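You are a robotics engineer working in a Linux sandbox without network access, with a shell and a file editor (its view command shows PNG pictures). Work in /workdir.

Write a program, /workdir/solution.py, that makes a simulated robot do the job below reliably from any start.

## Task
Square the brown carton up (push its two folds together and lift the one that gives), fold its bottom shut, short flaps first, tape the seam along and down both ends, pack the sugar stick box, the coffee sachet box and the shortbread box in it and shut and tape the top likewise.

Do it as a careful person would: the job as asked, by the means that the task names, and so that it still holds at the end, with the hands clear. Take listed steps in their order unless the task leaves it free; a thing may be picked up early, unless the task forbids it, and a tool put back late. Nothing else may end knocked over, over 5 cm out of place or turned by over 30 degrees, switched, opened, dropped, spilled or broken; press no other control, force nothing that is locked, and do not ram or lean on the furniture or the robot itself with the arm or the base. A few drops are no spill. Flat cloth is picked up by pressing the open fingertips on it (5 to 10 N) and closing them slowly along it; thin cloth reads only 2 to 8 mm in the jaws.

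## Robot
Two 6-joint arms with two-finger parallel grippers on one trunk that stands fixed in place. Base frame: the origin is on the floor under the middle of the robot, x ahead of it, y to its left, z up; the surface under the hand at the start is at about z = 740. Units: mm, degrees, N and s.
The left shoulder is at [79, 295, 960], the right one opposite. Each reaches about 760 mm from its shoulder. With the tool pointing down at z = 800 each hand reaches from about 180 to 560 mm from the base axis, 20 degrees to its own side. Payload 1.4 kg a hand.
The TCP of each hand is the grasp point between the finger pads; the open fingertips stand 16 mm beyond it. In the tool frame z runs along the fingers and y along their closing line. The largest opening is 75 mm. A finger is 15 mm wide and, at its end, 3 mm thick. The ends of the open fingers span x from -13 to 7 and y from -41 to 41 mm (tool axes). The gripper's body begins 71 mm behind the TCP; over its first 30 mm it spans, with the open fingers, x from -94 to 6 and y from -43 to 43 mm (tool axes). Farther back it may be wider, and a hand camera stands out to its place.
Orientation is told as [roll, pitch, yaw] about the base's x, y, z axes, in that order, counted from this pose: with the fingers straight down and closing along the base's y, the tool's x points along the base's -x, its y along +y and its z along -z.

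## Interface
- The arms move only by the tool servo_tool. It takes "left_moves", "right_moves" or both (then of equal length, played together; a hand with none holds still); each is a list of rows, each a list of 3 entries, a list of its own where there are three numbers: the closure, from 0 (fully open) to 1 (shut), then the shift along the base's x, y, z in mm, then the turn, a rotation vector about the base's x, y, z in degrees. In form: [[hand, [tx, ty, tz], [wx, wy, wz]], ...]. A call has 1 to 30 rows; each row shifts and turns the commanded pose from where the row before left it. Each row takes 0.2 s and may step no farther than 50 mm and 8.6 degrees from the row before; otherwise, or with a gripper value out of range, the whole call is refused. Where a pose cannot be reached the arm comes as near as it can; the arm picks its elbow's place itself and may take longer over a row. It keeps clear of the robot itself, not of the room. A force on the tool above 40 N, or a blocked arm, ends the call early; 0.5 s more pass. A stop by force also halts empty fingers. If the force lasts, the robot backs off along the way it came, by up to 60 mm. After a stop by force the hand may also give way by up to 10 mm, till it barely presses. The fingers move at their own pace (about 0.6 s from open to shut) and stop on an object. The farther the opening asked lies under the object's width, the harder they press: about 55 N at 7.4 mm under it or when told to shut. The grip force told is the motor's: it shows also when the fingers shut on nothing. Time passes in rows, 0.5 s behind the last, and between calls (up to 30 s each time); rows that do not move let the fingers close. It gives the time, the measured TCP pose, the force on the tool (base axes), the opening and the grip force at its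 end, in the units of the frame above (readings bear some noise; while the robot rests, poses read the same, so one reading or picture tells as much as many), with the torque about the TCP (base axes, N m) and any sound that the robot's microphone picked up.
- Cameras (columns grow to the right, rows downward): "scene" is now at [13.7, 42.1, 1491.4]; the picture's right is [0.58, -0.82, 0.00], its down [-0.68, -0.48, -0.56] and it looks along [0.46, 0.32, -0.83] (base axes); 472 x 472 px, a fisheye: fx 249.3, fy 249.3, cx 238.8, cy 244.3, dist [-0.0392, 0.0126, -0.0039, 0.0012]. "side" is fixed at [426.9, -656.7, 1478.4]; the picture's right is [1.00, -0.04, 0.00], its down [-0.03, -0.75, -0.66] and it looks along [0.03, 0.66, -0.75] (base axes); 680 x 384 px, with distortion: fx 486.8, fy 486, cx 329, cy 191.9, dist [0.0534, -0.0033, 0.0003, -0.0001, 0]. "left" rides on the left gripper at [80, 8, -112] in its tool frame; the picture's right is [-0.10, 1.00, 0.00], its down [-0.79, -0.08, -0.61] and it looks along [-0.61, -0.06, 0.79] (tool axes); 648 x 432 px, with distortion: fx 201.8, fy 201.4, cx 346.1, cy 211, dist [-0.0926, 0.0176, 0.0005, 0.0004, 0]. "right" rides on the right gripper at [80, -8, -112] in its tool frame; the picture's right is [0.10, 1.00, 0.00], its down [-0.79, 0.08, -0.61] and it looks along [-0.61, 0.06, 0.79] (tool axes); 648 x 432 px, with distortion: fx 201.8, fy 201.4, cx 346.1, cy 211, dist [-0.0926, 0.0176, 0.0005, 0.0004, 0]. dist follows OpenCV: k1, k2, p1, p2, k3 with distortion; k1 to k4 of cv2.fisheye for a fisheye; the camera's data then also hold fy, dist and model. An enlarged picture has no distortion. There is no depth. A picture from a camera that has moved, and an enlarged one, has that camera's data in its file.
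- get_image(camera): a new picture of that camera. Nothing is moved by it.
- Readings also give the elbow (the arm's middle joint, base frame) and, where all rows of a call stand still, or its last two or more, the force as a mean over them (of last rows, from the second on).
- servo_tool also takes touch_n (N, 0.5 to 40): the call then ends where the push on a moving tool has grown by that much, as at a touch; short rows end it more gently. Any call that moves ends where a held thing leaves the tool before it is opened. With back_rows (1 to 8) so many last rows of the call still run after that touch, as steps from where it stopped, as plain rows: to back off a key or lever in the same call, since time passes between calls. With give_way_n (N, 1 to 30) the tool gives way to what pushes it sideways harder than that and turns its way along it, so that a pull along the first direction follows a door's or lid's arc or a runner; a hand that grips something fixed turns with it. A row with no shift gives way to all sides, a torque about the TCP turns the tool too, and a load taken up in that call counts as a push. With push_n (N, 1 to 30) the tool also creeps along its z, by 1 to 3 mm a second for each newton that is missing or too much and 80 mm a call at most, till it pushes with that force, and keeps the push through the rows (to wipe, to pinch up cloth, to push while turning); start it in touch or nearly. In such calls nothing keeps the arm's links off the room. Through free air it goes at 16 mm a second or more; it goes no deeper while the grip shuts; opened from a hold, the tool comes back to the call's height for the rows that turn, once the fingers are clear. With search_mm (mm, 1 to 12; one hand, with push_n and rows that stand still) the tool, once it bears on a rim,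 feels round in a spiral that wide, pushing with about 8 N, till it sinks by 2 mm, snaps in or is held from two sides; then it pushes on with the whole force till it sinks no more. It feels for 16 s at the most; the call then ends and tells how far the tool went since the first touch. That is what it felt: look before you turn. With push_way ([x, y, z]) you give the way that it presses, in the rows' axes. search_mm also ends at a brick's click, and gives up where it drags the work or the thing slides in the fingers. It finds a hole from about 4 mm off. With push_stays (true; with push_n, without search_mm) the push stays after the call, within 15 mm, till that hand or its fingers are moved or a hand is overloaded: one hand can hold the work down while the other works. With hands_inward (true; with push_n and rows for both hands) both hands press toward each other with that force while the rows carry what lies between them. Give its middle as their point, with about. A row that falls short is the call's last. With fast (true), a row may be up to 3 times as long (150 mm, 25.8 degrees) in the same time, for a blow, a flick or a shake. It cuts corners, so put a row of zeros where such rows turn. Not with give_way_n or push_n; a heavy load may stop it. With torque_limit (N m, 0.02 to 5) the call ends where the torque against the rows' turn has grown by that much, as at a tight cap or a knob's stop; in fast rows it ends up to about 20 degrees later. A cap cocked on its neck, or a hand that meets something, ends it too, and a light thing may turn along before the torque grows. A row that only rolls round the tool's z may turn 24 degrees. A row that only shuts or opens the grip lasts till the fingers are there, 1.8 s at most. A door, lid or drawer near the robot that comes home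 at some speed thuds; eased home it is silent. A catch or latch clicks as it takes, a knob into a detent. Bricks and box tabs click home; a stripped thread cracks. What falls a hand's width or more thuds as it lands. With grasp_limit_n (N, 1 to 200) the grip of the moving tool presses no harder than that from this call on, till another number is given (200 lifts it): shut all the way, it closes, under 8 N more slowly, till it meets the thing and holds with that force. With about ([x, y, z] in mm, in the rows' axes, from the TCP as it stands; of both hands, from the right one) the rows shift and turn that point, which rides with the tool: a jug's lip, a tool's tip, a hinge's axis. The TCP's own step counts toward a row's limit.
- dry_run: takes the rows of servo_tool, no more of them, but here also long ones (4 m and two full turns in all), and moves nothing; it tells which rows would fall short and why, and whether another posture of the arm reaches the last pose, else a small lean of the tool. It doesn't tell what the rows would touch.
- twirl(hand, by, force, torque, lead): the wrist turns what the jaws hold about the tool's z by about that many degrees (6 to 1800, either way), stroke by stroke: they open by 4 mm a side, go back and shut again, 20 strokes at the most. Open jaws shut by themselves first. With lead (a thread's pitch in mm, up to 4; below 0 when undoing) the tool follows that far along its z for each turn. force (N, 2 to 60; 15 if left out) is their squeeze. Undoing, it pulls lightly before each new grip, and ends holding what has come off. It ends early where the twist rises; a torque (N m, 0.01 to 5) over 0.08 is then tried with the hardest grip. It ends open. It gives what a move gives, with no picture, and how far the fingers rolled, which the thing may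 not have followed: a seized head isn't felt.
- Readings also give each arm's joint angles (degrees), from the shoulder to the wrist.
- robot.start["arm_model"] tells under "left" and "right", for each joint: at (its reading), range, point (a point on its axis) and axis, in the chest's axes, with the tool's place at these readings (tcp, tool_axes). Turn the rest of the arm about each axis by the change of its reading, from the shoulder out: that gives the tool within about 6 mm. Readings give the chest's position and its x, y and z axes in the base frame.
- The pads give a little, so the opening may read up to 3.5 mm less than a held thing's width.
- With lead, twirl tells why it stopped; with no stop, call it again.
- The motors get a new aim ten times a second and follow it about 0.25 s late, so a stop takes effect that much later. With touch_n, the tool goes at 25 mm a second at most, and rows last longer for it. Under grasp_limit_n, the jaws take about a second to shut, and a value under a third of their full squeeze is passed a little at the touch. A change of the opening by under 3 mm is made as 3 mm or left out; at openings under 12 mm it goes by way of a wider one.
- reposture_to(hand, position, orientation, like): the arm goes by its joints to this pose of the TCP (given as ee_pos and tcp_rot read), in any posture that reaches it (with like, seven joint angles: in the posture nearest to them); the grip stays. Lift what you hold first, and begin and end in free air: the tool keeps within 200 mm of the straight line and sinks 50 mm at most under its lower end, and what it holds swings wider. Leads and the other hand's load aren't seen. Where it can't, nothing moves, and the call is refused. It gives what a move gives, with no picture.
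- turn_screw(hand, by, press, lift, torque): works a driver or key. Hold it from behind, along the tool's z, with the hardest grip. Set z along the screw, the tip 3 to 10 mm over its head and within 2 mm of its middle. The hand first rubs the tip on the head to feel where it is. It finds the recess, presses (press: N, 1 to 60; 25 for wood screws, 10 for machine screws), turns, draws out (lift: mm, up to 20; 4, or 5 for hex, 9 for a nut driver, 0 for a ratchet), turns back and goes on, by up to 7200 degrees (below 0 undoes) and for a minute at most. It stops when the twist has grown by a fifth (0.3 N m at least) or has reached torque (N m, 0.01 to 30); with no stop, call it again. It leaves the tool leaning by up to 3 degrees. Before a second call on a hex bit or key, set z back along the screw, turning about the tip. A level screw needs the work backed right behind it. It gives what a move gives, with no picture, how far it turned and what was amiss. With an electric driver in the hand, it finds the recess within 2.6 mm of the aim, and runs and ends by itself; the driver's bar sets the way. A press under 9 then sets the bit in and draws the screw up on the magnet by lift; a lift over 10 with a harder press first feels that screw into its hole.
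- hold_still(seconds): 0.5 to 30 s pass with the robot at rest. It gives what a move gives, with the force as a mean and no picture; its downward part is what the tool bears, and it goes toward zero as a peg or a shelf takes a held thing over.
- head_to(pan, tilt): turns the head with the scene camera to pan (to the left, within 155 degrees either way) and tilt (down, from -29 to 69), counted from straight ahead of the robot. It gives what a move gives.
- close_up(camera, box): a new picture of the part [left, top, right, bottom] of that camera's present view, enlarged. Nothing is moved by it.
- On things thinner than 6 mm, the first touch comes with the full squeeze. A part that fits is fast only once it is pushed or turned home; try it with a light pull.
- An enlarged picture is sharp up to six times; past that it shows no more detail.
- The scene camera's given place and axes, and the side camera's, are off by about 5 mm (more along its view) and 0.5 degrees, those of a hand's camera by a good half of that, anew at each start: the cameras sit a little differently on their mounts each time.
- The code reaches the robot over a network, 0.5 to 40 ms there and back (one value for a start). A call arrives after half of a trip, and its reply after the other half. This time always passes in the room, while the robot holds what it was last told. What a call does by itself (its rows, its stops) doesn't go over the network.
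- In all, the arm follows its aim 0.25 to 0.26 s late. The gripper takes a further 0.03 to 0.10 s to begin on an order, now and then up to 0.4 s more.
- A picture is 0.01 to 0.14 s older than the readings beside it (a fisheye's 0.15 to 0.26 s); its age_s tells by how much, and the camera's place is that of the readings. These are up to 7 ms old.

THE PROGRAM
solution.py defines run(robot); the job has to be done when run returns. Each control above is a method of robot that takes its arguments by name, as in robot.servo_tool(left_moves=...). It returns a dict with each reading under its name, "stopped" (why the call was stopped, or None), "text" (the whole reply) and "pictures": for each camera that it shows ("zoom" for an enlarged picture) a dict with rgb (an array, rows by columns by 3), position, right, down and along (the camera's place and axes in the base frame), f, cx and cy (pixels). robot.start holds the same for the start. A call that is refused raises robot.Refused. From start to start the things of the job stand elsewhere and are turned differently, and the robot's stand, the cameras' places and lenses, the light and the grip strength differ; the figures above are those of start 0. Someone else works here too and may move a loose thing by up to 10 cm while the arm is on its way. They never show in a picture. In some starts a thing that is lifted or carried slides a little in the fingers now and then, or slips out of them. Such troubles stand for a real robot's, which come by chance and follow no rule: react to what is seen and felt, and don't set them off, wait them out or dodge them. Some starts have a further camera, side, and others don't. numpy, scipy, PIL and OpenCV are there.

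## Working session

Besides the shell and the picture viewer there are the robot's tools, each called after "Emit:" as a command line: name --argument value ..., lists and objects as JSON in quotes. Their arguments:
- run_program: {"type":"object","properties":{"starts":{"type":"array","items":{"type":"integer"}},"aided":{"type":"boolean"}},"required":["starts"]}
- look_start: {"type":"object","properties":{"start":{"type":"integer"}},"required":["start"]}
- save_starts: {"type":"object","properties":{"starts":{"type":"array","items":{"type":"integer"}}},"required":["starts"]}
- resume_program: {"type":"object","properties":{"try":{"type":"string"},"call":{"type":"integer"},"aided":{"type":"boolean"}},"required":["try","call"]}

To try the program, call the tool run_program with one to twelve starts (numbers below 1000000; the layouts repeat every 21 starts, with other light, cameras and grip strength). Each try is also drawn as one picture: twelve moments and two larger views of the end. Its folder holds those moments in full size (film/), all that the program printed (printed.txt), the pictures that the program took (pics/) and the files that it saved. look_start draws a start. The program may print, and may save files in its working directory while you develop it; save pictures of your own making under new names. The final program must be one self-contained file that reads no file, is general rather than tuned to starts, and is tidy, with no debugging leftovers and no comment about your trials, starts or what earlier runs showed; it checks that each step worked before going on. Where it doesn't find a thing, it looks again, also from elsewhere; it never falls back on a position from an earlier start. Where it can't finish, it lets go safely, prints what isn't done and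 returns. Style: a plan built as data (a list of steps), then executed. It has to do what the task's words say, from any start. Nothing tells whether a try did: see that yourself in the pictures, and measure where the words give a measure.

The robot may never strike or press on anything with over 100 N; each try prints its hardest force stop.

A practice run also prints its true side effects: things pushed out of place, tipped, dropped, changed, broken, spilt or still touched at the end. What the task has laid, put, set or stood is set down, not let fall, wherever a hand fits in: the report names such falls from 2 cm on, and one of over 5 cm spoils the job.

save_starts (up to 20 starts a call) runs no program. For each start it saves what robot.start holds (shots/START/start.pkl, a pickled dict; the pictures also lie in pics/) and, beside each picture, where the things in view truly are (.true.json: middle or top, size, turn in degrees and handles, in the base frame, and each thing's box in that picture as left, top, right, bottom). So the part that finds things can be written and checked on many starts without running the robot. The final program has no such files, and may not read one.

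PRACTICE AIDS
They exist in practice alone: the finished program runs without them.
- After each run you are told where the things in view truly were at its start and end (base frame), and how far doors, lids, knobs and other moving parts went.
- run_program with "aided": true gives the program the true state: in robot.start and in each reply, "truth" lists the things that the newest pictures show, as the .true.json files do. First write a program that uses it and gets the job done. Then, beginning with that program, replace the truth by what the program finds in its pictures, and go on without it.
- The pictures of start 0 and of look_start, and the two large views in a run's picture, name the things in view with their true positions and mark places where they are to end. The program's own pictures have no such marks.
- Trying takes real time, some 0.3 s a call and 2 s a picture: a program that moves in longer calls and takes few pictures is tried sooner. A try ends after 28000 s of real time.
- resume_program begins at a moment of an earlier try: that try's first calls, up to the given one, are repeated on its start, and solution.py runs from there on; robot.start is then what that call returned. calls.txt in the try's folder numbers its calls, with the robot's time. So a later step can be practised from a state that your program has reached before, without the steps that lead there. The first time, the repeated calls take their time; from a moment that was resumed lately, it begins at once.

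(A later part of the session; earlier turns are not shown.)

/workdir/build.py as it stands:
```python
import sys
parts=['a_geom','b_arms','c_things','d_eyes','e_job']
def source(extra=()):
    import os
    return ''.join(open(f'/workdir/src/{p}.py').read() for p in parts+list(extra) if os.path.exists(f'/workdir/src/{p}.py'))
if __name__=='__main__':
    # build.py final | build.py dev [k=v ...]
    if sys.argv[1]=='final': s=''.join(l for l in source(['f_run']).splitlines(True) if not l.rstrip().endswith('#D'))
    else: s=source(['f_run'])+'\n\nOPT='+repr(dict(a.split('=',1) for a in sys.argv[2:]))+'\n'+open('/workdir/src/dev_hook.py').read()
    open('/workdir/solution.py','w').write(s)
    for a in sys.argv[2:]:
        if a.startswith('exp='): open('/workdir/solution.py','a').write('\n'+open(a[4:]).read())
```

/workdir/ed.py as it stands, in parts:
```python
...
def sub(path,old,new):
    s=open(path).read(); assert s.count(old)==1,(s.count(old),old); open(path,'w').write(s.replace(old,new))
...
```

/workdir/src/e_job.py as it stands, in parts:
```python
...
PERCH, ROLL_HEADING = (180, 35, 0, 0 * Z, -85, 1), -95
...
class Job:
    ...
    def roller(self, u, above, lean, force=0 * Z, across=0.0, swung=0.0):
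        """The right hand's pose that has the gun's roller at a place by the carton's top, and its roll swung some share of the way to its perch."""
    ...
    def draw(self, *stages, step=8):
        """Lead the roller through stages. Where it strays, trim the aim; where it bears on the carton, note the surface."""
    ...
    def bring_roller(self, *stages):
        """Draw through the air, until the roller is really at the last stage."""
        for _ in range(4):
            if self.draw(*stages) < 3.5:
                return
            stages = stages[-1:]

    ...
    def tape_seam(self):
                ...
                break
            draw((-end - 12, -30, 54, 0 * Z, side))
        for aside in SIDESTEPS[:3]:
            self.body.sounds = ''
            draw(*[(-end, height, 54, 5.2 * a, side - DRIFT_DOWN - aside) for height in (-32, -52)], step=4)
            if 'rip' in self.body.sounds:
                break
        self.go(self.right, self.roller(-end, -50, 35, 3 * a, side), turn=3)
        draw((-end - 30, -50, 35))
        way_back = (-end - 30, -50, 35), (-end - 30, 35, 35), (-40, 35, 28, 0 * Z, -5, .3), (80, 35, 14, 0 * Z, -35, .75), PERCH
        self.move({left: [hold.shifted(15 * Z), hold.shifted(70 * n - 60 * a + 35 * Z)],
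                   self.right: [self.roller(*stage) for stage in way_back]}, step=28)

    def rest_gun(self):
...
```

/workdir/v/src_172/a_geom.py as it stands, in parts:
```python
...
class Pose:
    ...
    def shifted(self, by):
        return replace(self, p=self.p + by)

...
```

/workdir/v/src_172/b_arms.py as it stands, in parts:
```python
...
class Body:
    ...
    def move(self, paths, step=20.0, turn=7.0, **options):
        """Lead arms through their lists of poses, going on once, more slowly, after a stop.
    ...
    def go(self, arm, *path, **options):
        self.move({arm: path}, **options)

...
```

```bash
cd /workdir && for f in runs/175_*/log.txt; do echo $f; grep " rol\[" $f | tail -9 | sed 's/l90 r90 f90 b90?*//; s/(.*yaw -[0-9]* *//; s/er\[[^]]*\]//; s/turn.*//; s/  */ /g' | cut -c1-130; done; python3 build.py final; diff v/final_172.py solution.py; cp solution.py v/final_176.py; rm -rf v/src_176; cp -r src v/src_176
```

```text
runs/175_start101/log.txt
 314 draw rol[-153. 1. -22.] true[-153. -5. -24.] 
 316 draw rip rol[-133. -3. -20.] true[-137. -10. -24.] 
 318 draw rip rol[-134. 0. -43.] true[-138. -5. -48.] 
 320 draw rol[-134. -1. -64.] true[-138. -8. -69.] 
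 322 draw rol[-134. -12. -64.] true[-137. -19. -69.] 
 324 draw rol[-134. 4. -62.] true[-137. -3. -66.] 
 326 tape_seam snap rol[-137. 7. -58.] true[-143. 2. -61.] 
 328 draw rol[-159. -1. -66.] true[-161. -5. -69.] 
 330 tape_seam el[-3. -1. -4.] rol[171. -90. 18.] true[172. -95. 14.] 
runs/175_start118/log.txt
 319 draw rol[-163. 1. 17.] true[-158. 12. 16.] 
 321 draw rol[-158. -1. -12.] true[-151. 11. -13.] 
 323 draw rol[-158. -0. -14.] true[-151. 12. -14.] 
 325 draw rip rol[-139. -5. -14.] true[-137. 7. -15.] 
 327 draw rip rol[-140. 1. -32.] true[-136. 13. -31.] 
 329 draw rip rol[-141. -0. -55.] true[-137. 13. -55.] 
 331 tape_seam snap rol[-143. -1. -59.] true[-140. 8. -62.] 
 333 draw rol[-168. -6. -61.] true[-162. 5. -65.] 
 335 tape_seam el[-1. -1. -1.] rol[164. -84. 30.] true[163. -86. 27.] 
runs/175_start156/log.txt
 377 draw rol[-157. 4. 18.] true[-151. 13. 16.] 
 379 draw rol[-155. 3. -11.] true[-149. 15. -13.] 
 381 draw rip rol[-140. 1. -12.] true[-136. 13. -14.] 
 383 draw rol[-139. 7. -30.] true[-135. 19. -30.] 
 385 draw rol[-140. 3. -54.] true[-137. 15. -57.] 
 387 draw rip rol[-141. -7. -54.] true[-136. 4. -55.] 
 389 tape_seam snap rol[-141. 3. -58.] true[-137. 12. -61.] 
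 391 draw rol[-169. -0. -61.] true[-162. 9. -65.] 
 393 tape_seam el[ 4. 1. -3.] rol[165. -90. 30.] true[165. -94. 27.] 
runs/175_start164/log.txt
 315 draw rol[-155. 2. -23.] true[-158. -1. -28.] 
 317 draw rip rol[-132. -2. -21.] true[-136. -8. -26.] 
 319 draw rip rol[-132. 1. -45.] true[-137. -4. -51.] 
 321 draw rol[-132. -1. -66.] true[-138. -6. -73.] 
 323 draw rol[-132. -11. -65.] true[-136. -14. -72.] 
 325 draw rol[-132. 3. -65.] true[-137. -1. -71.] 
 327 tape_seam rol[-136. 9. -57.] true[-143. 6. -62.] 
 329 draw rol[-155. -0. -66.] true[-157. -3. -70.] 
 331 tape_seam el[-2. -3. -4.] snap rol[171. -84. 16.] true[173. -91. 14.] 
1174,1175c1174,1175
< # how far the roller lies across the seam from where the joints tell, by the gun's lean
< WRIST_GIVE = [(-22, -5), (12, 0)]
---
> # how far the roller lies across the seam from where the joints tell, by the gun's lean, and how far it drifts going down the left end
> WRIST_GIVE, DRIFT_DOWN = [(-22, -5), (12, 0)], 4
2108c2108
<             draw((-end, -32, 54, 5.2 * a, side), step=4)
---
>             draw((-end, -32, 54, 5.2 * a, side - DRIFT_DOWN), step=4)
2112c2112,2116
<         draw((-end, -52, 54, 5.2 * a, side), step=4)
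---
>         for aside in SIDESTEPS[:3]:
>             self.body.sounds = ''
>             draw(*[(-end, height, 54, 5.2 * a, side - DRIFT_DOWN - aside) for height in (-32, -52)], step=4)
>             if 'rip' in self.body.sounds:
>                 break
```

Emit:
run_program --starts '[123,125,126,128,129,130,132,134,136,137]'

```text
start 123: the program ran to its end; ended at 1244 s after 626 calls; force stops 0; side effects: none; picture: runs/176_start123/film.png
truly, at the start (base frame, mm): brown carton middle [371.0, -83.0, 742.0], turned -90.0 degrees; sugar stick box middle [338.0, 159.0, 758.0], turned -99.0 degrees; brown carton inside top [326.0, -83.0, 828.0], turned -90.0 degrees; coffee sachet box middle [447.0, 170.0, 760.0], turned -47.0 degrees; shortbread box middle [595.0, 95.0, 757.0], turned -176.0 degrees; brown carton left bottom flap middle [281.0, -48.0, 749.0], turned to 0.0 degrees (shut 90.0, open 0.0); brown carton front bottom flap middle [277.0, -83.0, 742.0], turned to 0.0 degrees (shut 90.0, open 0.0); brown carton left wall middle [371.0, -47.0, 749.0], turned to 2.0 degrees (shut 90.0, open 0.0); brown carton back bottom flap middle [278.0, -253.0, 752.0], turned to 0.0 degrees (shut 90.0, open 0.0); brown carton left top flap middle [461.0, -47.0, 749.0], turned to 0.0 degrees (shut 90.0, open 0.0); brown carton back wall middle [372.0, -252.0, 752.0], turned to 178.0 degrees (shut 90.0, open 0.0); brown carton front top flap middle [465.0, -82.0, 742.0], turned to 0.0 degrees (shut 90.0, open 0.0); brown carton back top flap middle [465.0, -252.0, 752.0], turned to 0.0 degrees (shut 90.0, open 0.0)
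truly, at the end (base frame, mm): brown carton middle [484.0, -11.0, 792.0], turned -35.0 degrees; sugar stick box middle [501.0, -86.0, 765.0], turned -35.0 degrees; brown carton inside top [434.0, -83.0, 748.0], turned -35.0 degrees; coffee sachet box middle [458.0, -146.0, 767.0], turned -35.0 degrees; shortbread box middle [461.0, -141.0, 804.0], turned 146.0 degrees; brown carton back wall middle [389.0, -157.0, 792.0], turned to 92.2 degrees (shut 90.0, open 0.0); red tape gun middle [618.0, -527.0, 769.0], turned 5.0 degrees; brown carton back top flap middle [414.0, -122.0, 843.0], turned to 90.2 degrees (shut 90.0, open 0.0)
truly, parts that move: brown carton left bottom flap turns from 90 (shut) to 0 (open) degrees: 0 at the start, 0 to 145.8 on the way, 89.7 at the end; brown carton front bottom flap turns from 90 (shut) to 0 (open) degrees: 0 at the start, -0.6 to 90.3 on the way, 90 at the end; brown carton left wall turns from 90 (shut) to 0 (open) degrees: 2 at the start, 2 to 135 on the way, 87.8 at the end; brown carton back bottom flap turns from 90 (shut) to 0 (open) degrees: 0 at the start, -3.1 to 90.3 on the way, 90 at the end; brown carton left top flap turns from 90 (shut) to 0 (open) degrees: 0 at the start, 0 to 145.1 on the way, 90 at the end; brown carton back wall turns from 90 (shut) to 0 (open) degrees: 178 at the start, 45 to 178 on the way, 92.2 at the end; brown carton front top flap turns from 90 (shut) to 0 (open) degrees: 0 at the start, -2.7 to 90.3 on the way, 90.3 at the end; brown carton back top flap turns from 90 (shut) to 0 (open) degrees: 0 at the start, -1.6 to 90.3 on the way, 90.2 at the end
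Could not pack the sugar stick box: the held thing has left the fingers.
The carton is packed and taped.

start 125: the program ran to its end; ended at 1278 s after 637 calls; force stops 0; side effects: none; picture: runs/176_start125/film.png
truly, at the start (base frame, mm): brown carton middle [491.0, -117.0, 742.0], turned -60.0 degrees; sugar stick box middle [393.0, 172.0, 758.0], turned 87.0 degrees; brown carton inside top [453.0, -139.0, 828.0], turned -60.0 degrees; coffee sachet box middle [537.0, 129.0, 760.0], turned -106.0 degrees; shortbread box middle [675.0, 168.0, 757.0], turned 174.0 degrees; brown carton left bottom flap middle [396.0, -132.0, 749.0], turned to 0.0 degrees (shut 90.0, open 0.0); brown carton front bottom flap middle [410.0, -164.0, 742.0], turned to 0.0 degrees (shut 90.0, open 0.0); brown carton left wall middle [473.0, -86.0, 749.0], turned to 2.0 degrees (shut 90.0, open 0.0); brown carton back bottom flap middle [496.0, -311.0, 752.0], turned to 0.0 degrees (shut 90.0, open 0.0); brown carton right bottom flap middle [517.0, -339.0, 745.0], turned to -0.0 degrees (shut 90.0, open 0.0); brown carton left top flap middle [551.0, -41.0, 749.0], turned to 0.0 degrees (shut 90.0, open 0.0); brown carton back wall middle [577.0, -263.0, 752.0], turned to 178.0 degrees (shut 90.0, open 0.0); brown carton front top flap middle [572.0, -69.0, 742.0], turned to 0.0 degrees (shut 90.0, open 0.0); brown carton right wall middle [595.0, -294.0, 745.0], turned to 2.0 degrees (shut 90.0, open 0.0)
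truly, at the end (base frame, mm): brown carton middle [484.0, -15.0, 792.0], turned -36.0 degrees; sugar stick box middle [501.0, -88.0, 765.0], turned 144.0 degrees; brown carton inside top [433.0, -85.0, 748.0], turned -36.0 degrees; coffee sachet box middle [457.0, -148.0, 767.0], turned -36.0 degrees; shortbread box middle [459.0, -144.0, 804.0], turned 144.0 degrees; red tape gun middle [541.0, -663.0, 769.0], turned -12.0 degrees; brown carton back wall middle [388.0, -159.0, 792.0], turned to 92.1 degrees (shut 90.0, open 0.0); brown carton back top flap middle [413.0, -124.0, 843.0], turned to 90.1 degrees (shut 90.0, open 0.0)
truly, parts that move: brown carton left bottom flap turns from 90 (shut) to 0 (open) degrees: 0 at the start, 0 to 145.7 on the way, 89.7 at the end; brown carton front bottom flap turns from 90 (shut) to 0 (open) degrees: 0 at the start, -1.2 to 90.3 on the way, 90 at the end; brown carton left wall turns from 90 (shut) to 0 (open) degrees: 2 at the start, 2 to 135 on the way, 87.9 at the end; brown carton back bottom flap turns from 90 (shut) to 0 (open) degrees: 0 at the start, -2.6 to 90.3 on the way, 90 at the end; brown carton right bottom flap turns from 90 (shut) to 0 (open) degrees: -0 at the start, -0 to 94.6 on the way, 89.7 at the end; brown carton left top flap turns from 90 (shut) to 0 (open) degrees: 0 at the start, 0 to 145.1 on the way, 90 at the end; brown carton back wall turns from 90 (shut) to 0 (open) degrees: 178 at the start, 45 to 178 on the way, 92.1 at the end; brown carton front top flap turns from 90 (shut) to 0 (open) degrees: 0 at the start, -2.5 to 90.3 on the way, 90.3 at the end
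Could not lay the tape gun beside the top: the held thing has left the fingers.
The carton is packed and taped.

start 126: the program ran to its end; ended at 1214 s after 602 calls; force stops 0; side effects: none; picture: runs/176_start126/film.png
truly, at the start (base frame, mm): brown carton middle [418.0, -45.0, 742.0], turned -94.0 degrees; sugar stick box middle [376.0, 278.0, 758.0], turned -68.0 degrees; brown carton inside top [373.0, -42.0, 828.0], turned -94.0 degrees; coffee sachet box middle [395.0, 153.0, 760.0], turned -14.0 degrees; shortbread box middle [524.0, 367.0, 757.0], turned -8.0 degrees; brown carton left bottom flap middle [330.0, -4.0, 749.0], turned to 0.0 degrees (shut 90.0, open 0.0); brown carton front bottom flap middle [324.0, -39.0, 742.0], turned to 0.0 degrees (shut 90.0, open 0.0); brown carton left wall middle [420.0, -10.0, 749.0], turned to 2.0 degrees (shut 90.0, open 0.0); brown carton back bottom flap middle [313.0, -208.0, 752.0], turned to 0.0 degrees (shut 90.0, open 0.0); brown carton right bottom flap middle [315.0, -244.0, 745.0], turned to -0.0 degrees (shut 90.0, open 0.0); brown carton back wall middle [407.0, -214.0, 752.0], turned to 178.0 degrees (shut 90.0, open 0.0); brown carton left top flap middle [510.0, -15.0, 749.0], turned to 0.0 degrees (shut 90.0, open 0.0); brown carton right wall middle [405.0, -249.0, 745.0], turned to 2.0 degrees (shut 90.0, open 0.0); brown carton front top flap middle [511.0, -51.0, 742.0], turned to 0.0 degrees (shut 90.0, open 0.0); brown carton back top flap middle [500.0, -220.0, 752.0], turned to 0.0 degrees (shut 90.0, open 0.0); brown carton right top flap middle [494.0, -255.0, 745.0], turned to -0.0 degrees (shut 90.0, open 0.0)
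truly, at the end (base frame, mm): brown carton middle [492.0, -7.0, 792.0], turned -35.0 degrees; sugar stick box middle [511.0, -79.0, 765.0], turned -34.0 degrees; brown carton inside top [442.0, -78.0, 748.0], turned -35.0 degrees; coffee sachet box middle [466.0, -140.0, 767.0], turned -35.0 degrees; shortbread box middle [466.0, -135.0, 804.0], turned -34.0 degrees; red tape gun middle [606.0, -423.0, 769.0], turned 3.0 degrees; brown carton back wall middle [397.0, -153.0, 792.0], turned to 92.1 degrees (shut 90.0, open 0.0)
truly, parts that move: brown carton left bottom flap turns from 90 (shut) to 0 (open) degrees: 0 at the start, 0 to 147.2 on the way, 89.7 at the end; brown carton front bottom flap turns from 90 (shut) to 0 (open) degrees: 0 at the start, -0.7 to 90.3 on the way, 90 at the end; brown carton left wall turns from 90 (shut) to 0 (open) degrees: 2 at the start, 2 to 135 on the way, 87.9 at the end; brown carton back bottom flap turns from 90 (shut) to 0 (open) degrees: 0 at the start, -2.9 to 90.3 on the way, 90 at the end; brown carton right bottom flap turns from 90 (shut) to 0 (open) degrees: -0 at the start, -0.9 to 95.8 on the way, 89.7 at the end; brown carton back wall turns from 90 (shut) to 0 (open) degrees: 178 at the start, 45 to 178 on the way, 92.1 at the end; brown carton left top flap turns from 90 (shut) to 0 (open) degrees: 0 at the start, 0 to 147.9 on the way, 90 at the end; brown carton right wall turns from 90 (shut) to 0 (open) degrees: 2 at the start, 2 to 135 on the way, 87.9 at the end
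The carton is packed and taped.

start 128: the program ran to its end; ended at 1210 s after 600 calls; force stops 0; side effects: none; picture: runs/176_start128/film.png
truly, at the start (base frame, mm): brown carton middle [339.0, -45.0, 742.0], turned -90.0 degrees; sugar stick box middle [318.0, 294.0, 758.0], turned 85.0 degrees; brown carton inside top [294.0, -45.0, 828.0], turned -90.0 degrees; coffee sachet box middle [410.0, 192.0, 760.0], turned -80.0 degrees; shortbread box middle [564.0, 231.0, 757.0], turned -20.0 degrees; brown carton left wall middle [339.0, -10.0, 749.0], turned to 2.0 degrees (shut 90.0, open 0.0); brown carton front bottom flap middle [245.0, -44.0, 742.0], turned to 0.0 degrees (shut 90.0, open 0.0); brown carton left bottom flap middle [249.0, -9.0, 749.0], turned to 0.0 degrees (shut 90.0, open 0.0); brown carton front top flap middle [433.0, -45.0, 742.0], turned to 0.0 degrees (shut 90.0, open 0.0); brown carton left top flap middle [429.0, -10.0, 749.0], turned to 0.0 degrees (shut 90.0, open 0.0); brown carton back wall middle [338.0, -215.0, 752.0], turned to 178.0 degrees (shut 90.0, open 0.0); brown carton back bottom flap middle [244.0, -214.0, 752.0], turned to 0.0 degrees (shut 90.0, open 0.0); brown carton back top flap middle [432.0, -215.0, 752.0], turned to 0.0 degrees (shut 90.0, open 0.0); brown carton right wall middle [338.0, -250.0, 745.0], turned to 2.0 degrees (shut 90.0, open 0.0); brown carton right bottom flap middle [248.0, -249.0, 745.0], turned to -0.0 degrees (shut 90.0, open 0.0); brown carton right top flap middle [428.0, -250.0, 745.0], turned to -0.0 degrees (shut 90.0, open 0.0)
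truly, at the end (base frame, mm): brown carton middle [486.0, -16.0, 792.0], turned -37.0 degrees; sugar stick box middle [501.0, -86.0, 765.0], turned 143.0 degrees; brown carton inside top [434.0, -85.0, 748.0], turned -37.0 degrees; coffee sachet box middle [456.0, -150.0, 767.0], turned -37.0 degrees; shortbread box middle [455.0, -143.0, 804.0], turned -37.0 degrees; red tape gun middle [424.0, -490.0, 769.0], turned 31.0 degrees; brown carton back wall middle [387.0, -158.0, 792.0], turned to 92.2 degrees (shut 90.0, open 0.0); brown carton back top flap middle [413.0, -124.0, 843.0], turned to 90.1 degrees (shut 90.0, open 0.0)
truly, parts that move: brown carton left wall turns from 90 (shut) to 0 (open) degrees: 2 at the start, 2 to 135 on the way, 87.8 at the end; brown carton front bottom flap turns from 90 (shut) to 0 (open) degrees: 0 at the start, -0.4 to 90.3 on the way, 90 at the end; brown carton left bottom flap turns from 90 (shut) to 0 (open) degrees: 0 at the start, 0 to 146.7 on the way, 89.7 at the end; brown carton front top flap turns from 90 (shut) to 0 (open) degrees: 0 at the start, -2.9 to 90.3 on the way, 90.2 at the end; brown carton left top flap turns from 90 (shut) to 0 (open) degrees: 0 at the start, 0 to 147.5 on the way, 90 at the end; brown carton back wall turns from 90 (shut) to 0 (open) degrees: 178 at the start, 45 to 178 on the way, 92.2 at the end; brown carton back bottom flap turns from 90 (shut) to 0 (open) degrees: 0 at the start, -3.2 to 90.3 on the way, 90 at the end; brown carton back top flap turns from 90 (shut) to 0 (open) degrees: 0 at the start, -1.1 to 90.3 on the way, 90.1 at the end
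The carton is packed and taped.

start 129: the program ran to its end; ended at 856 s after 414 calls; force stops 0; side effects: none; picture: runs/176_start129/film.png
truly, at the start (base frame, mm): sugar stick box middle [438.0, 166.0, 758.0], turned 31.0 degrees; brown carton inside top [450.0, -15.0, 828.0], turned -90.0 degrees; coffee sachet box middle [497.0, 315.0, 760.0], turned 73.0 degrees; shortbread box middle [648.0, 229.0, 757.0], turned 134.0 degrees; brown carton front bottom flap middle [401.0, -15.0, 742.0], turned to 0.0 degrees (shut 90.0, open 0.0); brown carton left bottom flap middle [405.0, 20.0, 749.0], turned to 0.0 degrees (shut 90.0, open 0.0); brown carton back bottom flap middle [401.0, -185.0, 752.0], turned to 0.0 degrees (shut 90.0, open 0.0); brown carton right bottom flap middle [405.0, -220.0, 745.0], turned to -0.0 degrees (shut 90.0, open 0.0); brown carton left wall middle [495.0, 20.0, 749.0], turned to 2.0 degrees (shut 90.0, open 0.0); brown carton back wall middle [495.0, -185.0, 752.0], turned to 178.0 degrees (shut 90.0, open 0.0); brown carton right wall middle [495.0, -220.0, 745.0], turned to 2.0 degrees (shut 90.0, open 0.0); brown carton left top flap middle [585.0, 20.0, 749.0], turned to 0.0 degrees (shut 90.0, open 0.0); brown carton front top flap middle [589.0, -15.0, 742.0], turned to 0.0 degrees (shut 90.0, open 0.0); brown carton back top flap middle [589.0, -185.0, 752.0], turned to 0.0 degrees (shut 90.0, open 0.0); brown carton right top flap middle [585.0, -220.0, 745.0], turned to -0.0 degrees (shut 90.0, open 0.0)
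truly, at the end (base frame, mm): brown carton middle [659.0, -348.0, 876.0], turned -16.0 degrees; sugar stick box middle [388.0, 197.0, 758.0], turned 0.0 degrees; brown carton inside top [683.0, -264.0, 921.0], turned -16.0 degrees; coffee sachet box middle [497.0, 315.0, 760.0], turned 73.0 degrees; shortbread box middle [587.0, 223.0, 757.0], turned 135.0 degrees; red tape gun middle [460.0, -437.0, 769.0], turned 57.0 degrees; brown carton left wall middle [566.0, -231.0, 876.0], turned to 89.7 degrees (shut 90.0, open 0.0)
truly, parts that move: brown carton front bottom flap turns from 90 (shut) to 0 (open) degrees: 0 at the start, -0.9 to 90.3 on the way, 90.2 at the end; brown carton left bottom flap turns from 90 (shut) to 0 (open) degrees: 0 at the start, 0 to 139.9 on the way, 89.9 at the end; brown carton back bottom flap turns from 90 (shut) to 0 (open) degrees: 0 at the start, -3.1 to 90.3 on the way, 90.2 at the end; brown carton right bottom flap turns from 90 (shut) to 0 (open) degrees: -0 at the start, -0.5 to 103.1 on the way, 89.9 at the end; brown carton left wall turns from 90 (shut) to 0 (open) degrees: 2 at the start, 2 to 135 on the way, 89.7 at the end; brown carton back wall turns from 90 (shut) to 0 (open) degrees: 178 at the start, 45 to 178 on the way, 90.3 at the end; brown carton right wall turns from 90 (shut) to 0 (open) degrees: 2 at the start, 2 to 135 on the way, 89.7 at the end; brown carton left top flap turns from 90 (shut) to 0 (open) degrees: 0 at the start, 0 to 0.4 on the way, 0.4 at the end
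Could not see that the bottom is taped: the right hand cannot reach [ 894. -383. 1000.].
Could not bring the carton back into place: the right hand cannot reach [ 845. -318.  894.].
Could not bring the carton back into place: the right hand cannot reach [ 845. -318.  894.].
Could not bring the carton back into place: the right hand cannot reach [ 845. -318.  894.].
Could not bring the carton back into place: the right hand cannot reach [ 845. -318.  894.].
Could not bring the carton back into place: the right hand cannot reach [ 845. -318.  894.].
Not done: bring the carton back into place, hold the bottom shut, take the tape gun to the bottom, tape the bottom, lay the tape gun beside the bottom, see that the bottom is taped, tip the carton over, stand the carton top up, pack the sugar stick box, pack the coffee sachet box, pack the shortbread box, lay the tape gun ready, fold the left top flap, fold the right top flap, fold the long top flaps, hold the top shut, take the tape gun to the top, tape the top, lay the tape gun beside the top, see that the top is taped, put the tape gun back.

start 130: the program ran to its end; ended at 1229 s after 607 calls; force stops 0; side effects: none; picture: runs/176_start130/film.png
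truly, at the start (base frame, mm): brown carton middle [493.0, -203.0, 742.0], turned -102.0 degrees; sugar stick box middle [353.0, 84.0, 758.0], turned -157.0 degrees; brown carton inside top [449.0, -193.0, 828.0], turned -102.0 degrees; coffee sachet box middle [551.0, 236.0, 760.0], turned 145.0 degrees; shortbread box middle [474.0, 51.0, 757.0], turned -87.0 degrees; brown carton front bottom flap middle [401.0, -183.0, 742.0], turned to 0.0 degrees (shut 90.0, open 0.0); brown carton left bottom flap middle [412.0, -149.0, 749.0], turned to 0.0 degrees (shut 90.0, open 0.0); brown carton back bottom flap middle [365.0, -349.0, 752.0], turned to 0.0 degrees (shut 90.0, open 0.0); brown carton right bottom flap middle [361.0, -384.0, 745.0], turned to -0.0 degrees (shut 90.0, open 0.0); brown carton left wall middle [500.0, -169.0, 749.0], turned to 2.0 degrees (shut 90.0, open 0.0); brown carton back wall middle [457.0, -369.0, 752.0], turned to 178.0 degrees (shut 90.0, open 0.0); brown carton front top flap middle [585.0, -223.0, 742.0], turned to 0.0 degrees (shut 90.0, open 0.0); brown carton left top flap middle [588.0, -188.0, 749.0], turned to 0.0 degrees (shut 90.0, open 0.0); brown carton back top flap middle [548.0, -389.0, 752.0], turned to 0.0 degrees (shut 90.0, open 0.0)
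truly, at the end (base frame, mm): brown carton middle [492.0, -11.0, 792.0], turned -36.0 degrees; sugar stick box middle [509.0, -82.0, 765.0], turned 145.0 degrees; brown carton inside top [441.0, -81.0, 748.0], turned -36.0 degrees; coffee sachet box middle [468.0, -147.0, 767.0], turned 145.0 degrees; shortbread box middle [466.0, -140.0, 804.0], turned -35.0 degrees; red tape gun middle [547.0, -651.0, 769.0], turned 9.0 degrees; brown carton back wall middle [394.0, -154.0, 792.0], turned to 91.8 degrees (shut 90.0, open 0.0)
truly, parts that move: brown carton front bottom flap turns from 90 (shut) to 0 (open) degrees: 0 at the start, -0.5 to 90.3 on the way, 90 at the end; brown carton left bottom flap turns from 90 (shut) to 0 (open) degrees: 0 at the start, 0 to 142.5 on the way, 89.7 at the end; brown carton back bottom flap turns from 90 (shut) to 0 (open) degrees: 0 at the start, -3 to 90.3 on the way, 90 at the end; brown carton right bottom flap turns from 90 (shut) to 0 (open) degrees: -0 at the start, -0 to 95.5 on the way, 89.7 at the end; brown carton left wall turns from 90 (shut) to 0 (open) degrees: 2 at the start, 2 to 135 on the way, 88.2 at the end; brown carton back wall turns from 90 (shut) to 0 (open) degrees: 178 at the start, 45 to 178 on the way, 91.8 at the end; brown carton front top flap turns from 90 (shut) to 0 (open) degrees: 0 at the start, -3 to 90.3 on the way, 90.2 at the end; brown carton left top flap turns from 90 (shut) to 0 (open) degrees: 0 at the start, 0 to 145 on the way, 89.9 at the end
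The carton is packed and taped.

start 132: the program ran to its end; ended at 1230 s after 599 calls; force stops 0; side effects: none; picture: runs/176_start132/film.png
truly, at the start (base frame, mm): sugar stick box middle [317.0, 215.0, 758.0], turned -178.0 degrees; brown carton inside top [455.0, 9.0, 828.0], turned -123.0 degrees; coffee sachet box middle [440.0, 288.0, 760.0], turned -81.0 degrees; shortbread box middle [564.0, 182.0, 757.0], turned 5.0 degrees; brown carton back bottom flap middle [321.0, -106.0, 752.0], turned to 0.0 degrees (shut 90.0, open 0.0); brown carton right bottom flap middle [305.0, -138.0, 745.0], turned to -0.0 degrees (shut 90.0, open 0.0); brown carton front bottom flap middle [414.0, 36.0, 742.0], turned to 0.0 degrees (shut 90.0, open 0.0); brown carton back wall middle [400.0, -157.0, 752.0], turned to 178.0 degrees (shut 90.0, open 0.0); brown carton right wall middle [381.0, -187.0, 745.0], turned to 2.0 degrees (shut 90.0, open 0.0); brown carton left bottom flap middle [436.0, 64.0, 749.0], turned to 0.0 degrees (shut 90.0, open 0.0); brown carton left wall middle [512.0, 14.0, 749.0], turned to 2.0 degrees (shut 90.0, open 0.0); brown carton back top flap middle [478.0, -209.0, 752.0], turned to 0.0 degrees (shut 90.0, open 0.0); brown carton right top flap middle [456.0, -236.0, 745.0], turned to -0.0 degrees (shut 90.0, open 0.0); brown carton front top flap middle [571.0, -66.0, 742.0], turned to 0.0 degrees (shut 90.0, open 0.0); brown carton left top flap middle [587.0, -35.0, 749.0], turned to 0.0 degrees (shut 90.0, open 0.0)
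truly, at the end (base frame, mm): brown carton middle [483.0, -13.0, 792.0], turned -35.0 degrees; sugar stick box middle [501.0, -84.0, 765.0], turned 144.0 degrees; brown carton inside top [433.0, -84.0, 748.0], turned -35.0 degrees; coffee sachet box middle [459.0, -148.0, 767.0], turned -34.0 degrees; shortbread box middle [458.0, -140.0, 804.0], turned -35.0 degrees; red tape gun middle [526.0, -460.0, 769.0], turned 17.0 degrees; brown carton back wall middle [386.0, -157.0, 792.0], turned to 91.4 degrees (shut 90.0, open 0.0); brown carton back top flap middle [411.0, -122.0, 843.0], turned to 90.0 degrees (shut 90.0, open 0.0)
truly, parts that move: brown carton back bottom flap turns from 90 (shut) to 0 (open) degrees: 0 at the start, -3.4 to 90.3 on the way, 90 at the end; brown carton right bottom flap turns from 90 (shut) to 0 (open) degrees: -0 at the start, -0 to 100.9 on the way, 89.7 at the end; brown carton front bottom flap turns from 90 (shut) to 0 (open) degrees: 0 at the start, -2.4 to 90.3 on the way, 90 at the end; brown carton back wall turns from 90 (shut) to 0 (open) degrees: 178 at the start, 45 to 178 on the way, 91.4 at the end; brown carton right wall turns from 90 (shut) to 0 (open) degrees: 2 at the start, 2 to 135 on the way, 88.6 at the end; brown carton left bottom flap turns from 90 (shut) to 0 (open) degrees: 0 at the start, 0 to 141.1 on the way, 89.7 at the end; brown carton left wall turns from 90 (shut) to 0 (open) degrees: 2 at the start, 2 to 135 on the way, 88.6 at the end; brown carton back top flap turns from 90 (shut) to 0 (open) degrees: 0 at the start, -1.4 to 90.3 on the way, 90 at the end
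Could not fold the right bottom flap: the held thing has left the fingers.
The carton is packed and taped.

start 134: the program ran to its end; ended at 1272 s after 622 calls; force stops 0; side effects: none; picture: runs/176_start134/film.png
truly, at the start (base frame, mm): brown carton middle [494.0, -222.0, 742.0], turned -95.0 degrees; sugar stick box middle [482.0, 182.0, 758.0], turned 104.0 degrees; brown carton inside top [449.0, -217.0, 828.0], turned -95.0 degrees; coffee sachet box middle [521.0, 38.0, 760.0], turned 155.0 degrees; shortbread box middle [616.0, 170.0, 757.0], turned 24.0 degrees; brown carton left bottom flap middle [408.0, -178.0, 749.0], turned to 0.0 degrees (shut 90.0, open 0.0); brown carton front bottom flap middle [400.0, -213.0, 742.0], turned to 0.0 degrees (shut 90.0, open 0.0); brown carton back bottom flap middle [384.0, -382.0, 752.0], turned to 0.0 degrees (shut 90.0, open 0.0); brown carton left wall middle [497.0, -187.0, 749.0], turned to 2.0 degrees (shut 90.0, open 0.0); brown carton right bottom flap middle [385.0, -417.0, 745.0], turned to -0.0 degrees (shut 90.0, open 0.0); brown carton back wall middle [477.0, -391.0, 752.0], turned to 178.0 degrees (shut 90.0, open 0.0); brown carton right wall middle [474.0, -426.0, 745.0], turned to 2.0 degrees (shut 90.0, open 0.0); brown carton left top flap middle [587.0, -195.0, 749.0], turned to 0.0 degrees (shut 90.0, open 0.0); brown carton front top flap middle [587.0, -231.0, 742.0], turned to 0.0 degrees (shut 90.0, open 0.0); brown carton back top flap middle [571.0, -400.0, 752.0], turned to 0.0 degrees (shut 90.0, open 0.0); brown carton right top flap middle [564.0, -434.0, 745.0], turned to -0.0 degrees (shut 90.0, open 0.0)
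truly, at the end (base frame, mm): brown carton middle [487.0, -14.0, 792.0], turned -36.0 degrees; sugar stick box middle [505.0, -84.0, 765.0], turned 144.0 degrees; brown carton inside top [437.0, -84.0, 748.0], turned -36.0 degrees; coffee sachet box middle [462.0, -148.0, 767.0], turned 145.0 degrees; shortbread box middle [462.0, -142.0, 804.0], turned -34.0 degrees; red tape gun middle [502.0, -634.0, 769.0], turned 15.0 degrees; brown carton back wall middle [389.0, -157.0, 792.0], turned to 91.3 degrees (shut 90.0, open 0.0)
truly, parts that move: brown carton left bottom flap turns from 90 (shut) to 0 (open) degrees: 0 at the start, 0 to 142.6 on the way, 89.7 at the end; brown carton front bottom flap turns from 90 (shut) to 0 (open) degrees: 0 at the start, -0.6 to 90.3 on the way, 90 at the end; brown carton back bottom flap turns from 90 (shut) to 0 (open) degrees: 0 at the start, -3.3 to 90.3 on the way, 90 at the end; brown carton left wall turns from 90 (shut) to 0 (open) degrees: 2 at the start, 2 to 135 on the way, 88.7 at the end; brown carton right bottom flap turns from 90 (shut) to 0 (open) degrees: -0 at the start, -0.6 to 95.7 on the way, 89.7 at the end; brown carton back wall turns from 90 (shut) to 0 (open) degrees: 178 at the start, 45 to 178 on the way, 91.3 at the end; brown carton right wall turns from 90 (shut) to 0 (open) degrees: 2 at the start, 2 to 135 on the way, 88.7 at the end; brown carton left top flap turns from 90 (shut) to 0 (open) degrees: 0 at the start, 0 to 143.9 on the way, 90 at the end
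The carton is packed and taped.

start 136: the program ran to its end; ended at 1196 s after 588 calls; force stops 0; side effects: none; picture: runs/176_start136/film.png
truly, at the start (base frame, mm): brown carton middle [451.0, -59.0, 742.0], turned -104.0 degrees; sugar stick box middle [338.0, 261.0, 758.0], turned 109.0 degrees; brown carton inside top [408.0, -48.0, 828.0], turned -104.0 degrees; coffee sachet box middle [448.0, 210.0, 760.0], turned -69.0 degrees; shortbread box middle [539.0, 276.0, 757.0], turned -91.0 degrees; brown carton front bottom flap middle [360.0, -36.0, 742.0], turned to 0.0 degrees (shut 90.0, open 0.0); brown carton left bottom flap middle [372.0, -3.0, 749.0], turned to 0.0 degrees (shut 90.0, open 0.0); brown carton back bottom flap middle [319.0, -201.0, 752.0], turned to 0.0 degrees (shut 90.0, open 0.0); brown carton right bottom flap middle [314.0, -236.0, 745.0], turned to -0.0 degrees (shut 90.0, open 0.0); brown carton left wall middle [460.0, -25.0, 749.0], turned to 2.0 degrees (shut 90.0, open 0.0); brown carton back wall middle [410.0, -224.0, 752.0], turned to 178.0 degrees (shut 90.0, open 0.0); brown carton right wall middle [402.0, -258.0, 745.0], turned to 2.0 degrees (shut 90.0, open 0.0); brown carton front top flap middle [542.0, -81.0, 742.0], turned to 0.0 degrees (shut 90.0, open 0.0); brown carton left top flap middle [547.0, -46.0, 749.0], turned to 0.0 degrees (shut 90.0, open 0.0); brown carton back top flap middle [501.0, -246.0, 752.0], turned to 0.0 degrees (shut 90.0, open 0.0); brown carton right top flap middle [489.0, -279.0, 745.0], turned to -0.0 degrees (shut 90.0, open 0.0)
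truly, at the end (base frame, mm): brown carton middle [489.0, -11.0, 792.0], turned -35.0 degrees; sugar stick box middle [508.0, -84.0, 765.0], turned 146.0 degrees; brown carton inside top [439.0, -82.0, 748.0], turned -35.0 degrees; coffee sachet box middle [464.0, -145.0, 767.0], turned -34.0 degrees; shortbread box middle [465.0, -142.0, 804.0], turned -34.0 degrees; red tape gun middle [466.0, -497.0, 769.0], turned -9.0 degrees; brown carton back wall middle [394.0, -157.0, 792.0], turned to 92.2 degrees (shut 90.0, open 0.0); brown carton back top flap middle [419.0, -121.0, 843.0], turned to 90.1 degrees (shut 90.0, open 0.0)
truly, parts that move: brown carton front bottom flap turns from 90 (shut) to 0 (open) degrees: 0 at the start, -0.3 to 90.3 on the way, 90 at the end; brown carton left bottom flap turns from 90 (shut) to 0 (open) degrees: 0 at the start, 0 to 145.7 on the way, 89.7 at the end; brown carton back bottom flap turns from 90 (shut) to 0 (open) degrees: 0 at the start, -3.3 to 90.3 on the way, 90 at the end; brown carton right bottom flap turns from 90 (shut) to 0 (open) degrees: -0 at the start, -0 to 97.8 on the way, 89.7 at the end; brown carton left wall turns from 90 (shut) to 0 (open) degrees: 2 at the start, 2 to 135 on the way, 87.8 at the end; brown carton back wall turns from 90 (shut) to 0 (open) degrees: 178 at the start, 45 to 178 on the way, 92.2 at the end; brown carton right wall turns from 90 (shut) to 0 (open) degrees: 2 at the start, 2 to 135 on the way, 87.8 at the end; brown carton front top flap turns from 90 (shut) to 0 (open) degrees: 0 at the start, -3.6 to 90.3 on the way, 90.2 at the end
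The carton is packed and taped.

start 137: the program ran to its end; ended at 1252 s after 623 calls; force stops 0; side effects: none; picture: runs/176_start137/film.png
truly, at the start (base frame, mm): brown carton middle [366.0, -137.0, 742.0], turned -88.0 degrees; sugar stick box middle [342.0, 131.0, 758.0], turned -89.0 degrees; brown carton inside top [321.0, -139.0, 828.0], turned -88.0 degrees; coffee sachet box middle [489.0, 90.0, 760.0], turned -80.0 degrees; shortbread box middle [533.0, 239.0, 757.0], turned -163.0 degrees; brown carton left bottom flap middle [274.0, -106.0, 749.0], turned to 0.0 degrees (shut 90.0, open 0.0); brown carton front bottom flap middle [272.0, -141.0, 742.0], turned to 0.0 degrees (shut 90.0, open 0.0); brown carton left wall middle [364.0, -102.0, 749.0], turned to 2.0 degrees (shut 90.0, open 0.0); brown carton left top flap middle [454.0, -98.0, 749.0], turned to 0.0 degrees (shut 90.0, open 0.0); brown carton front top flap middle [459.0, -133.0, 742.0], turned to 0.0 degrees (shut 90.0, open 0.0); brown carton back bottom flap middle [279.0, -310.0, 752.0], turned to 0.0 degrees (shut 90.0, open 0.0); brown carton back wall middle [373.0, -306.0, 752.0], turned to 178.0 degrees (shut 90.0, open 0.0); brown carton back top flap middle [467.0, -303.0, 752.0], turned to 0.0 degrees (shut 90.0, open 0.0)
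truly, at the end (base frame, mm): brown carton middle [496.0, -10.0, 792.0], turned -36.0 degrees; sugar stick box middle [513.0, -82.0, 765.0], turned -36.0 degrees; brown carton inside top [446.0, -80.0, 748.0], turned -36.0 degrees; coffee sachet box middle [470.0, -144.0, 767.0], turned -36.0 degrees; shortbread box middle [469.0, -143.0, 804.0], turned 144.0 degrees; red tape gun middle [541.0, -493.0, 769.0], turned 8.0 degrees; brown carton back wall middle [400.0, -154.0, 792.0], turned to 92.2 degrees (shut 90.0, open 0.0)
truly, parts that move: brown carton left bottom flap turns from 90 (shut) to 0 (open) degrees: 0 at the start, 0 to 148.4 on the way, 89.7 at the end; brown carton front bottom flap turns from 90 (shut) to 0 (open) degrees: 0 at the start, 0 to 90.3 on the way, 90 at the end; brown carton left wall turns from 90 (shut) to 0 (open) degrees: 2 at the start, 2 to 135 on the way, 87.8 at the end; brown carton left top flap turns from 90 (shut) to 0 (open) degrees: 0 at the start, -0.1 to 145.7 on the way, 89.9 at the end; brown carton front top flap turns from 90 (shut) to 0 (open) degrees: 0 at the start, -3.5 to 90.3 on the way, 90.2 at the end; brown carton back bottom flap turns from 90 (shut) to 0 (open) degrees: 0 at the start, -3.5 to 90.3 on the way, 90 at the end; brown carton back wall turns from 90 (shut) to 0 (open) degrees: 178 at the start, 45 to 178 on the way, 92.2 at the end; brown carton back top flap turns from 90 (shut) to 0 (open) degrees: 0 at the start, -0.8 to 90.3 on the way, 90.1 at the end
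The carton is packed and taped.
```

```bash
cd /workdir && d=runs/176_start129; ls $d/pics | grep png | awk -F_ '$1>300' | tr '\n' ' '; ls $d/film; awk '$1>=325 && $1<=385' $d/calls.txt | tr '\n' ';'
```

```text
311_zoom.png 313_zoom.png 331_zoom.png 346_zoom.png 349_zoom.png 358_zoom.png 359_zoom.png 383_zoom.png 408_zoom.png 409_zoom.png 410_zoom.png 411_zoom.png 416_zoom.png 417_zoom.png 418_zoom.png 427_zoom.png 428_zoom.png 436_zoom.png 437_zoom.png 446_zoom.png 447_zoom.png 455_zoom.png 456_zoom.png 00_0s.png
01_39s.png
02_64s.png
03_107s.png
04_140s.png
05_208s.png
06_261s.png
07_370s.png
08_465s.png
09_643s.png
10_752s.png
11_856s.png
325 631.5 s servo_tool;326 633.4 s servo_tool;327 635.1 s servo_tool;328 636.9 s servo_tool;329 639.4 s servo_tool;330 642.9 s servo_tool;331 643.9 s servo_tool;332 644.6 s servo_tool;333 648.0 s servo_tool;334 648.9 s servo_tool;335 651.0 s servo_tool;336 654.0 s servo_tool;337 659.7 s servo_tool;338 659.8 s close_up;339 666.5 s servo_tool;340 668.1 s servo_tool;341 673.4 s servo_tool;342 675.4 s servo_tool;343 677.3 s servo_tool;344 678.2 s servo_tool;345 679.0 s servo_tool;346 680.5 s servo_tool;347 682.2 s servo_tool;348 684.2 s servo_tool;349 686.3 s servo_tool;350 689.3 s servo_tool;351 692.6 s servo_tool;352 694.7 s servo_tool;353 696.5 s servo_tool;354 702.4 s servo_tool;355 709.0 s servo_tool;356 710.6 s servo_tool;357 711.9 s servo_tool;358 713.8 s servo_tool;359 717.0 s servo_tool;360 721.4 s servo_tool;361 721.4 s close_up;362 721.6 s close_up;363 722.1 s close_up;364 722.3 s close_up;365 723.9 s servo_tool;366 725.5 s servo_tool;367 726.6 s servo_tool;368 727.8 s servo_tool;369 727.8 s close_up;370 728.1 s close_up;371 728.4 s close_up;372 736.0 s servo_tool;373 741.2 s servo_tool;374 742.8 s servo_tool;375 744.4 s servo_tool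;376 751.0 s servo_tool;377 752.5 s servo_tool;378 753.6 s servo_tool;379 753.6 s close_up;380 753.9 s close_up;381 761.5 s servo_tool;382 766.6 s servo_tool;383 768.2 s servo_tool;384 769.7 s servo_tool;385 776.3 s servo_tool;
```

View /workdir/runs/176_start129/film.png

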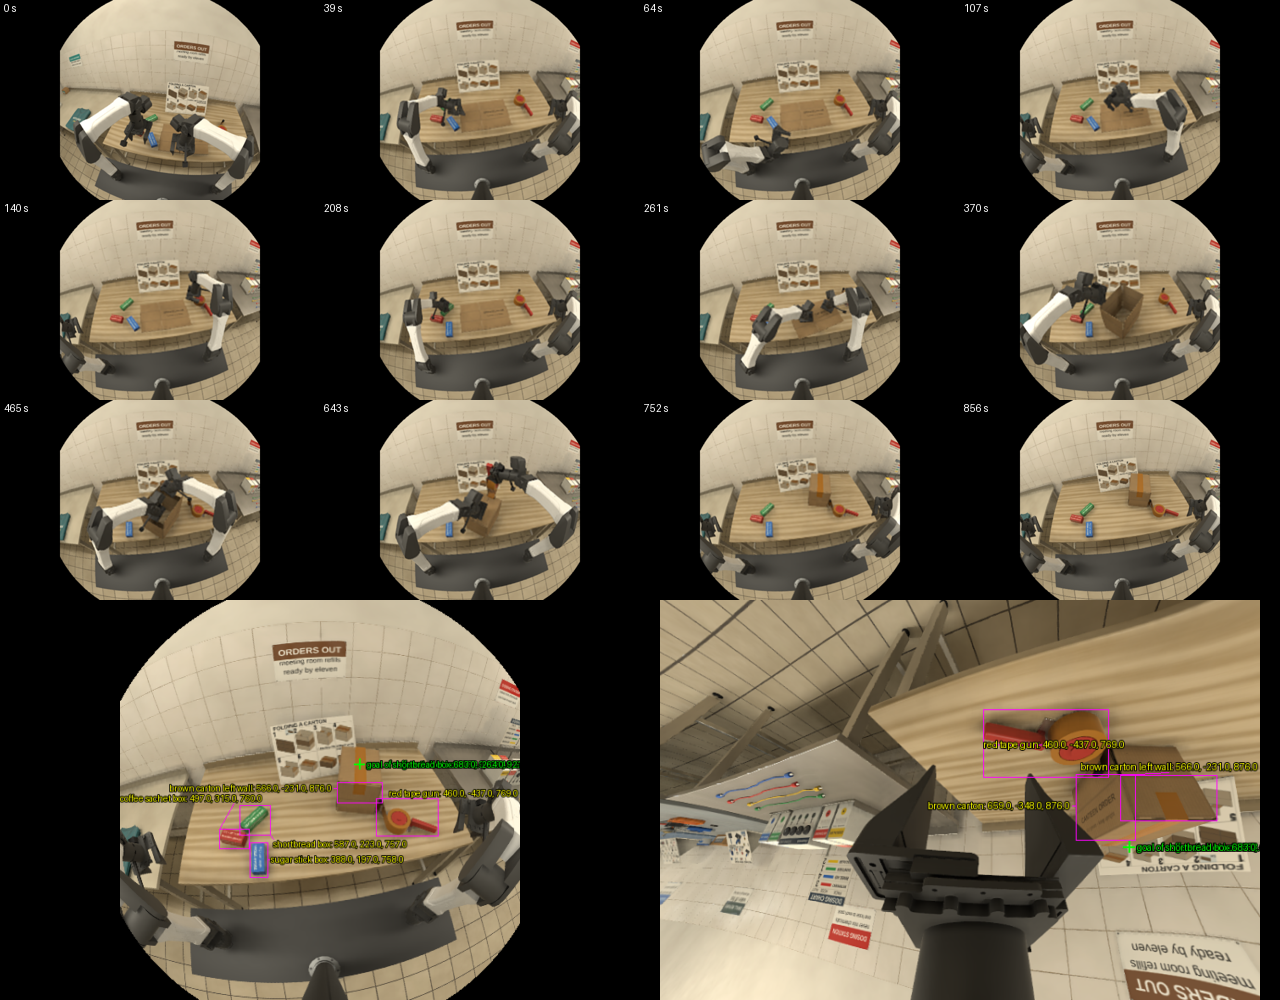

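```bash
cd /workdir && python3 - <<'E'
from ed import *
sub(J, """        draw((-end - 30, -50, 35))
        way_back = (-end - 30, -50, 35), (-end - 30, 35, 35), (-40, 35, 28, 0 * Z, -5, .3), (80, 35, 14, 0 * Z, -35, .75), PERCH
""", """        draw((-end - 30, -50, 35))
        risen = -end - 30, 35, 35
        self.bring_roller(risen)
        way_back = risen, risen, (-40, 35, 28, 0 * Z, -5, .3), (80, 35, 14, 0 * Z, -35, .75), PERCH
""")
E
grep -n "def bring_back" -A32 src/e_job.py | cut -c1-190; python3 - <<'E'
from ed import *
sub(J, """        self.move({left: [hold.shifted(15 * Z), hold.shifted(70 * n - 60 * a + 35 * Z)],
                   self.right: [self.roller(*stage) for stage in way_back]}, step=28)
""", """        self.move({left: [hold.shifted(15 * Z), hold.shifted(70 * n - 60 * a + 35 * Z)], self.right: [self.roller(*risen)]}, step=28)  #D
        for stage in way_back[2:-1]: self.go(self.right, self.roller(*stage), step=28)  #D
        self.go(self.right, self.roller(*PERCH), step=28); return  #D
        self.move({left: [hold.shifted(15 * Z), hold.shifted(70 * n - 60 * a + 35 * Z)],
                   self.right: [self.roller(*stage) for stage in way_back]}, step=28)
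""")
E
python3 build.py dev v=tape_seam upto=17 retry=0 look=1
```

```text
640:    def bring_back(self):
641-        """Return a carton that has been knocked aside to where it is taped."""
642-        place = self.place('taping')
643-        for _ in range(3):
644-            if self.see_carton().near(place, 30, 8):
645-                return
646-            self.shift_carton(lambda carton: carton.at(t=10), lambda carton: carton.between(place, 1))
647-        raise Trouble('the carton does not come to its place')
648-
649-    def hook_flap(self):
650-        """Raise the lying carton's upper flap on one finger until the jaws can shut on it; gives the carton then."""
651-        left, hooked = self.left, 20.0 if self.carton.floored else 35.0
652-
653-        def tipped(carton, by):
654-            """The carton tipped about its far edge, and drawn a little nearer."""
655-            c, s = cos_sin(by)
656-            shift = np.cross(Z, carton.a) * (carton.foot * (1 - c) + (WIDTH / 2 + BOARD) * s - by / 2)
657-            return replace(carton, tip=90 - by).standing_at(carton.centre + shift)
658-
659-        def under(carton, by):
660-            R = by_handle(tipped(carton, hooked)).R
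661-            return Pose(by_handle(tipped(carton, by)).p + np.interp(by, (0, hooked), (-12, JAWS / 2 - 4)) * R[:, 1], R, OPEN)
662-
663-        carton = self.approach(self.see_carton, lambda carton: {left: under(carton, 0).backed(70)})
664-        self.go(left, under(carton, 0).backed(65), *[under(carton, by) for by in np.linspace(0, hooked, 5)], step=14)
665-        pose = by_handle(tipped(carton, hooked))
666-        self.shut_on_flap(left, *[pose.shifted((1 - k) * (JAWS / 2 - 4) * pose.R[:, 1]).gripping(k) for k in np.linspace(.15, 1, 7)])
667-        return tipped(carton, hooked)
668-
669-    def take_handle(self):
670-        """Take the back flap. That of a lying carton is come at from a little above, which keeps the hand off the robot's shelf."""
671-        carton = self.approach(self.see_carton, lambda carton: {self.left: by_handle(carton, -carton.tip / 9).backed(75).gripping(OPEN)})
672-        self.take_flap(self.left, by_handle(carton))
```

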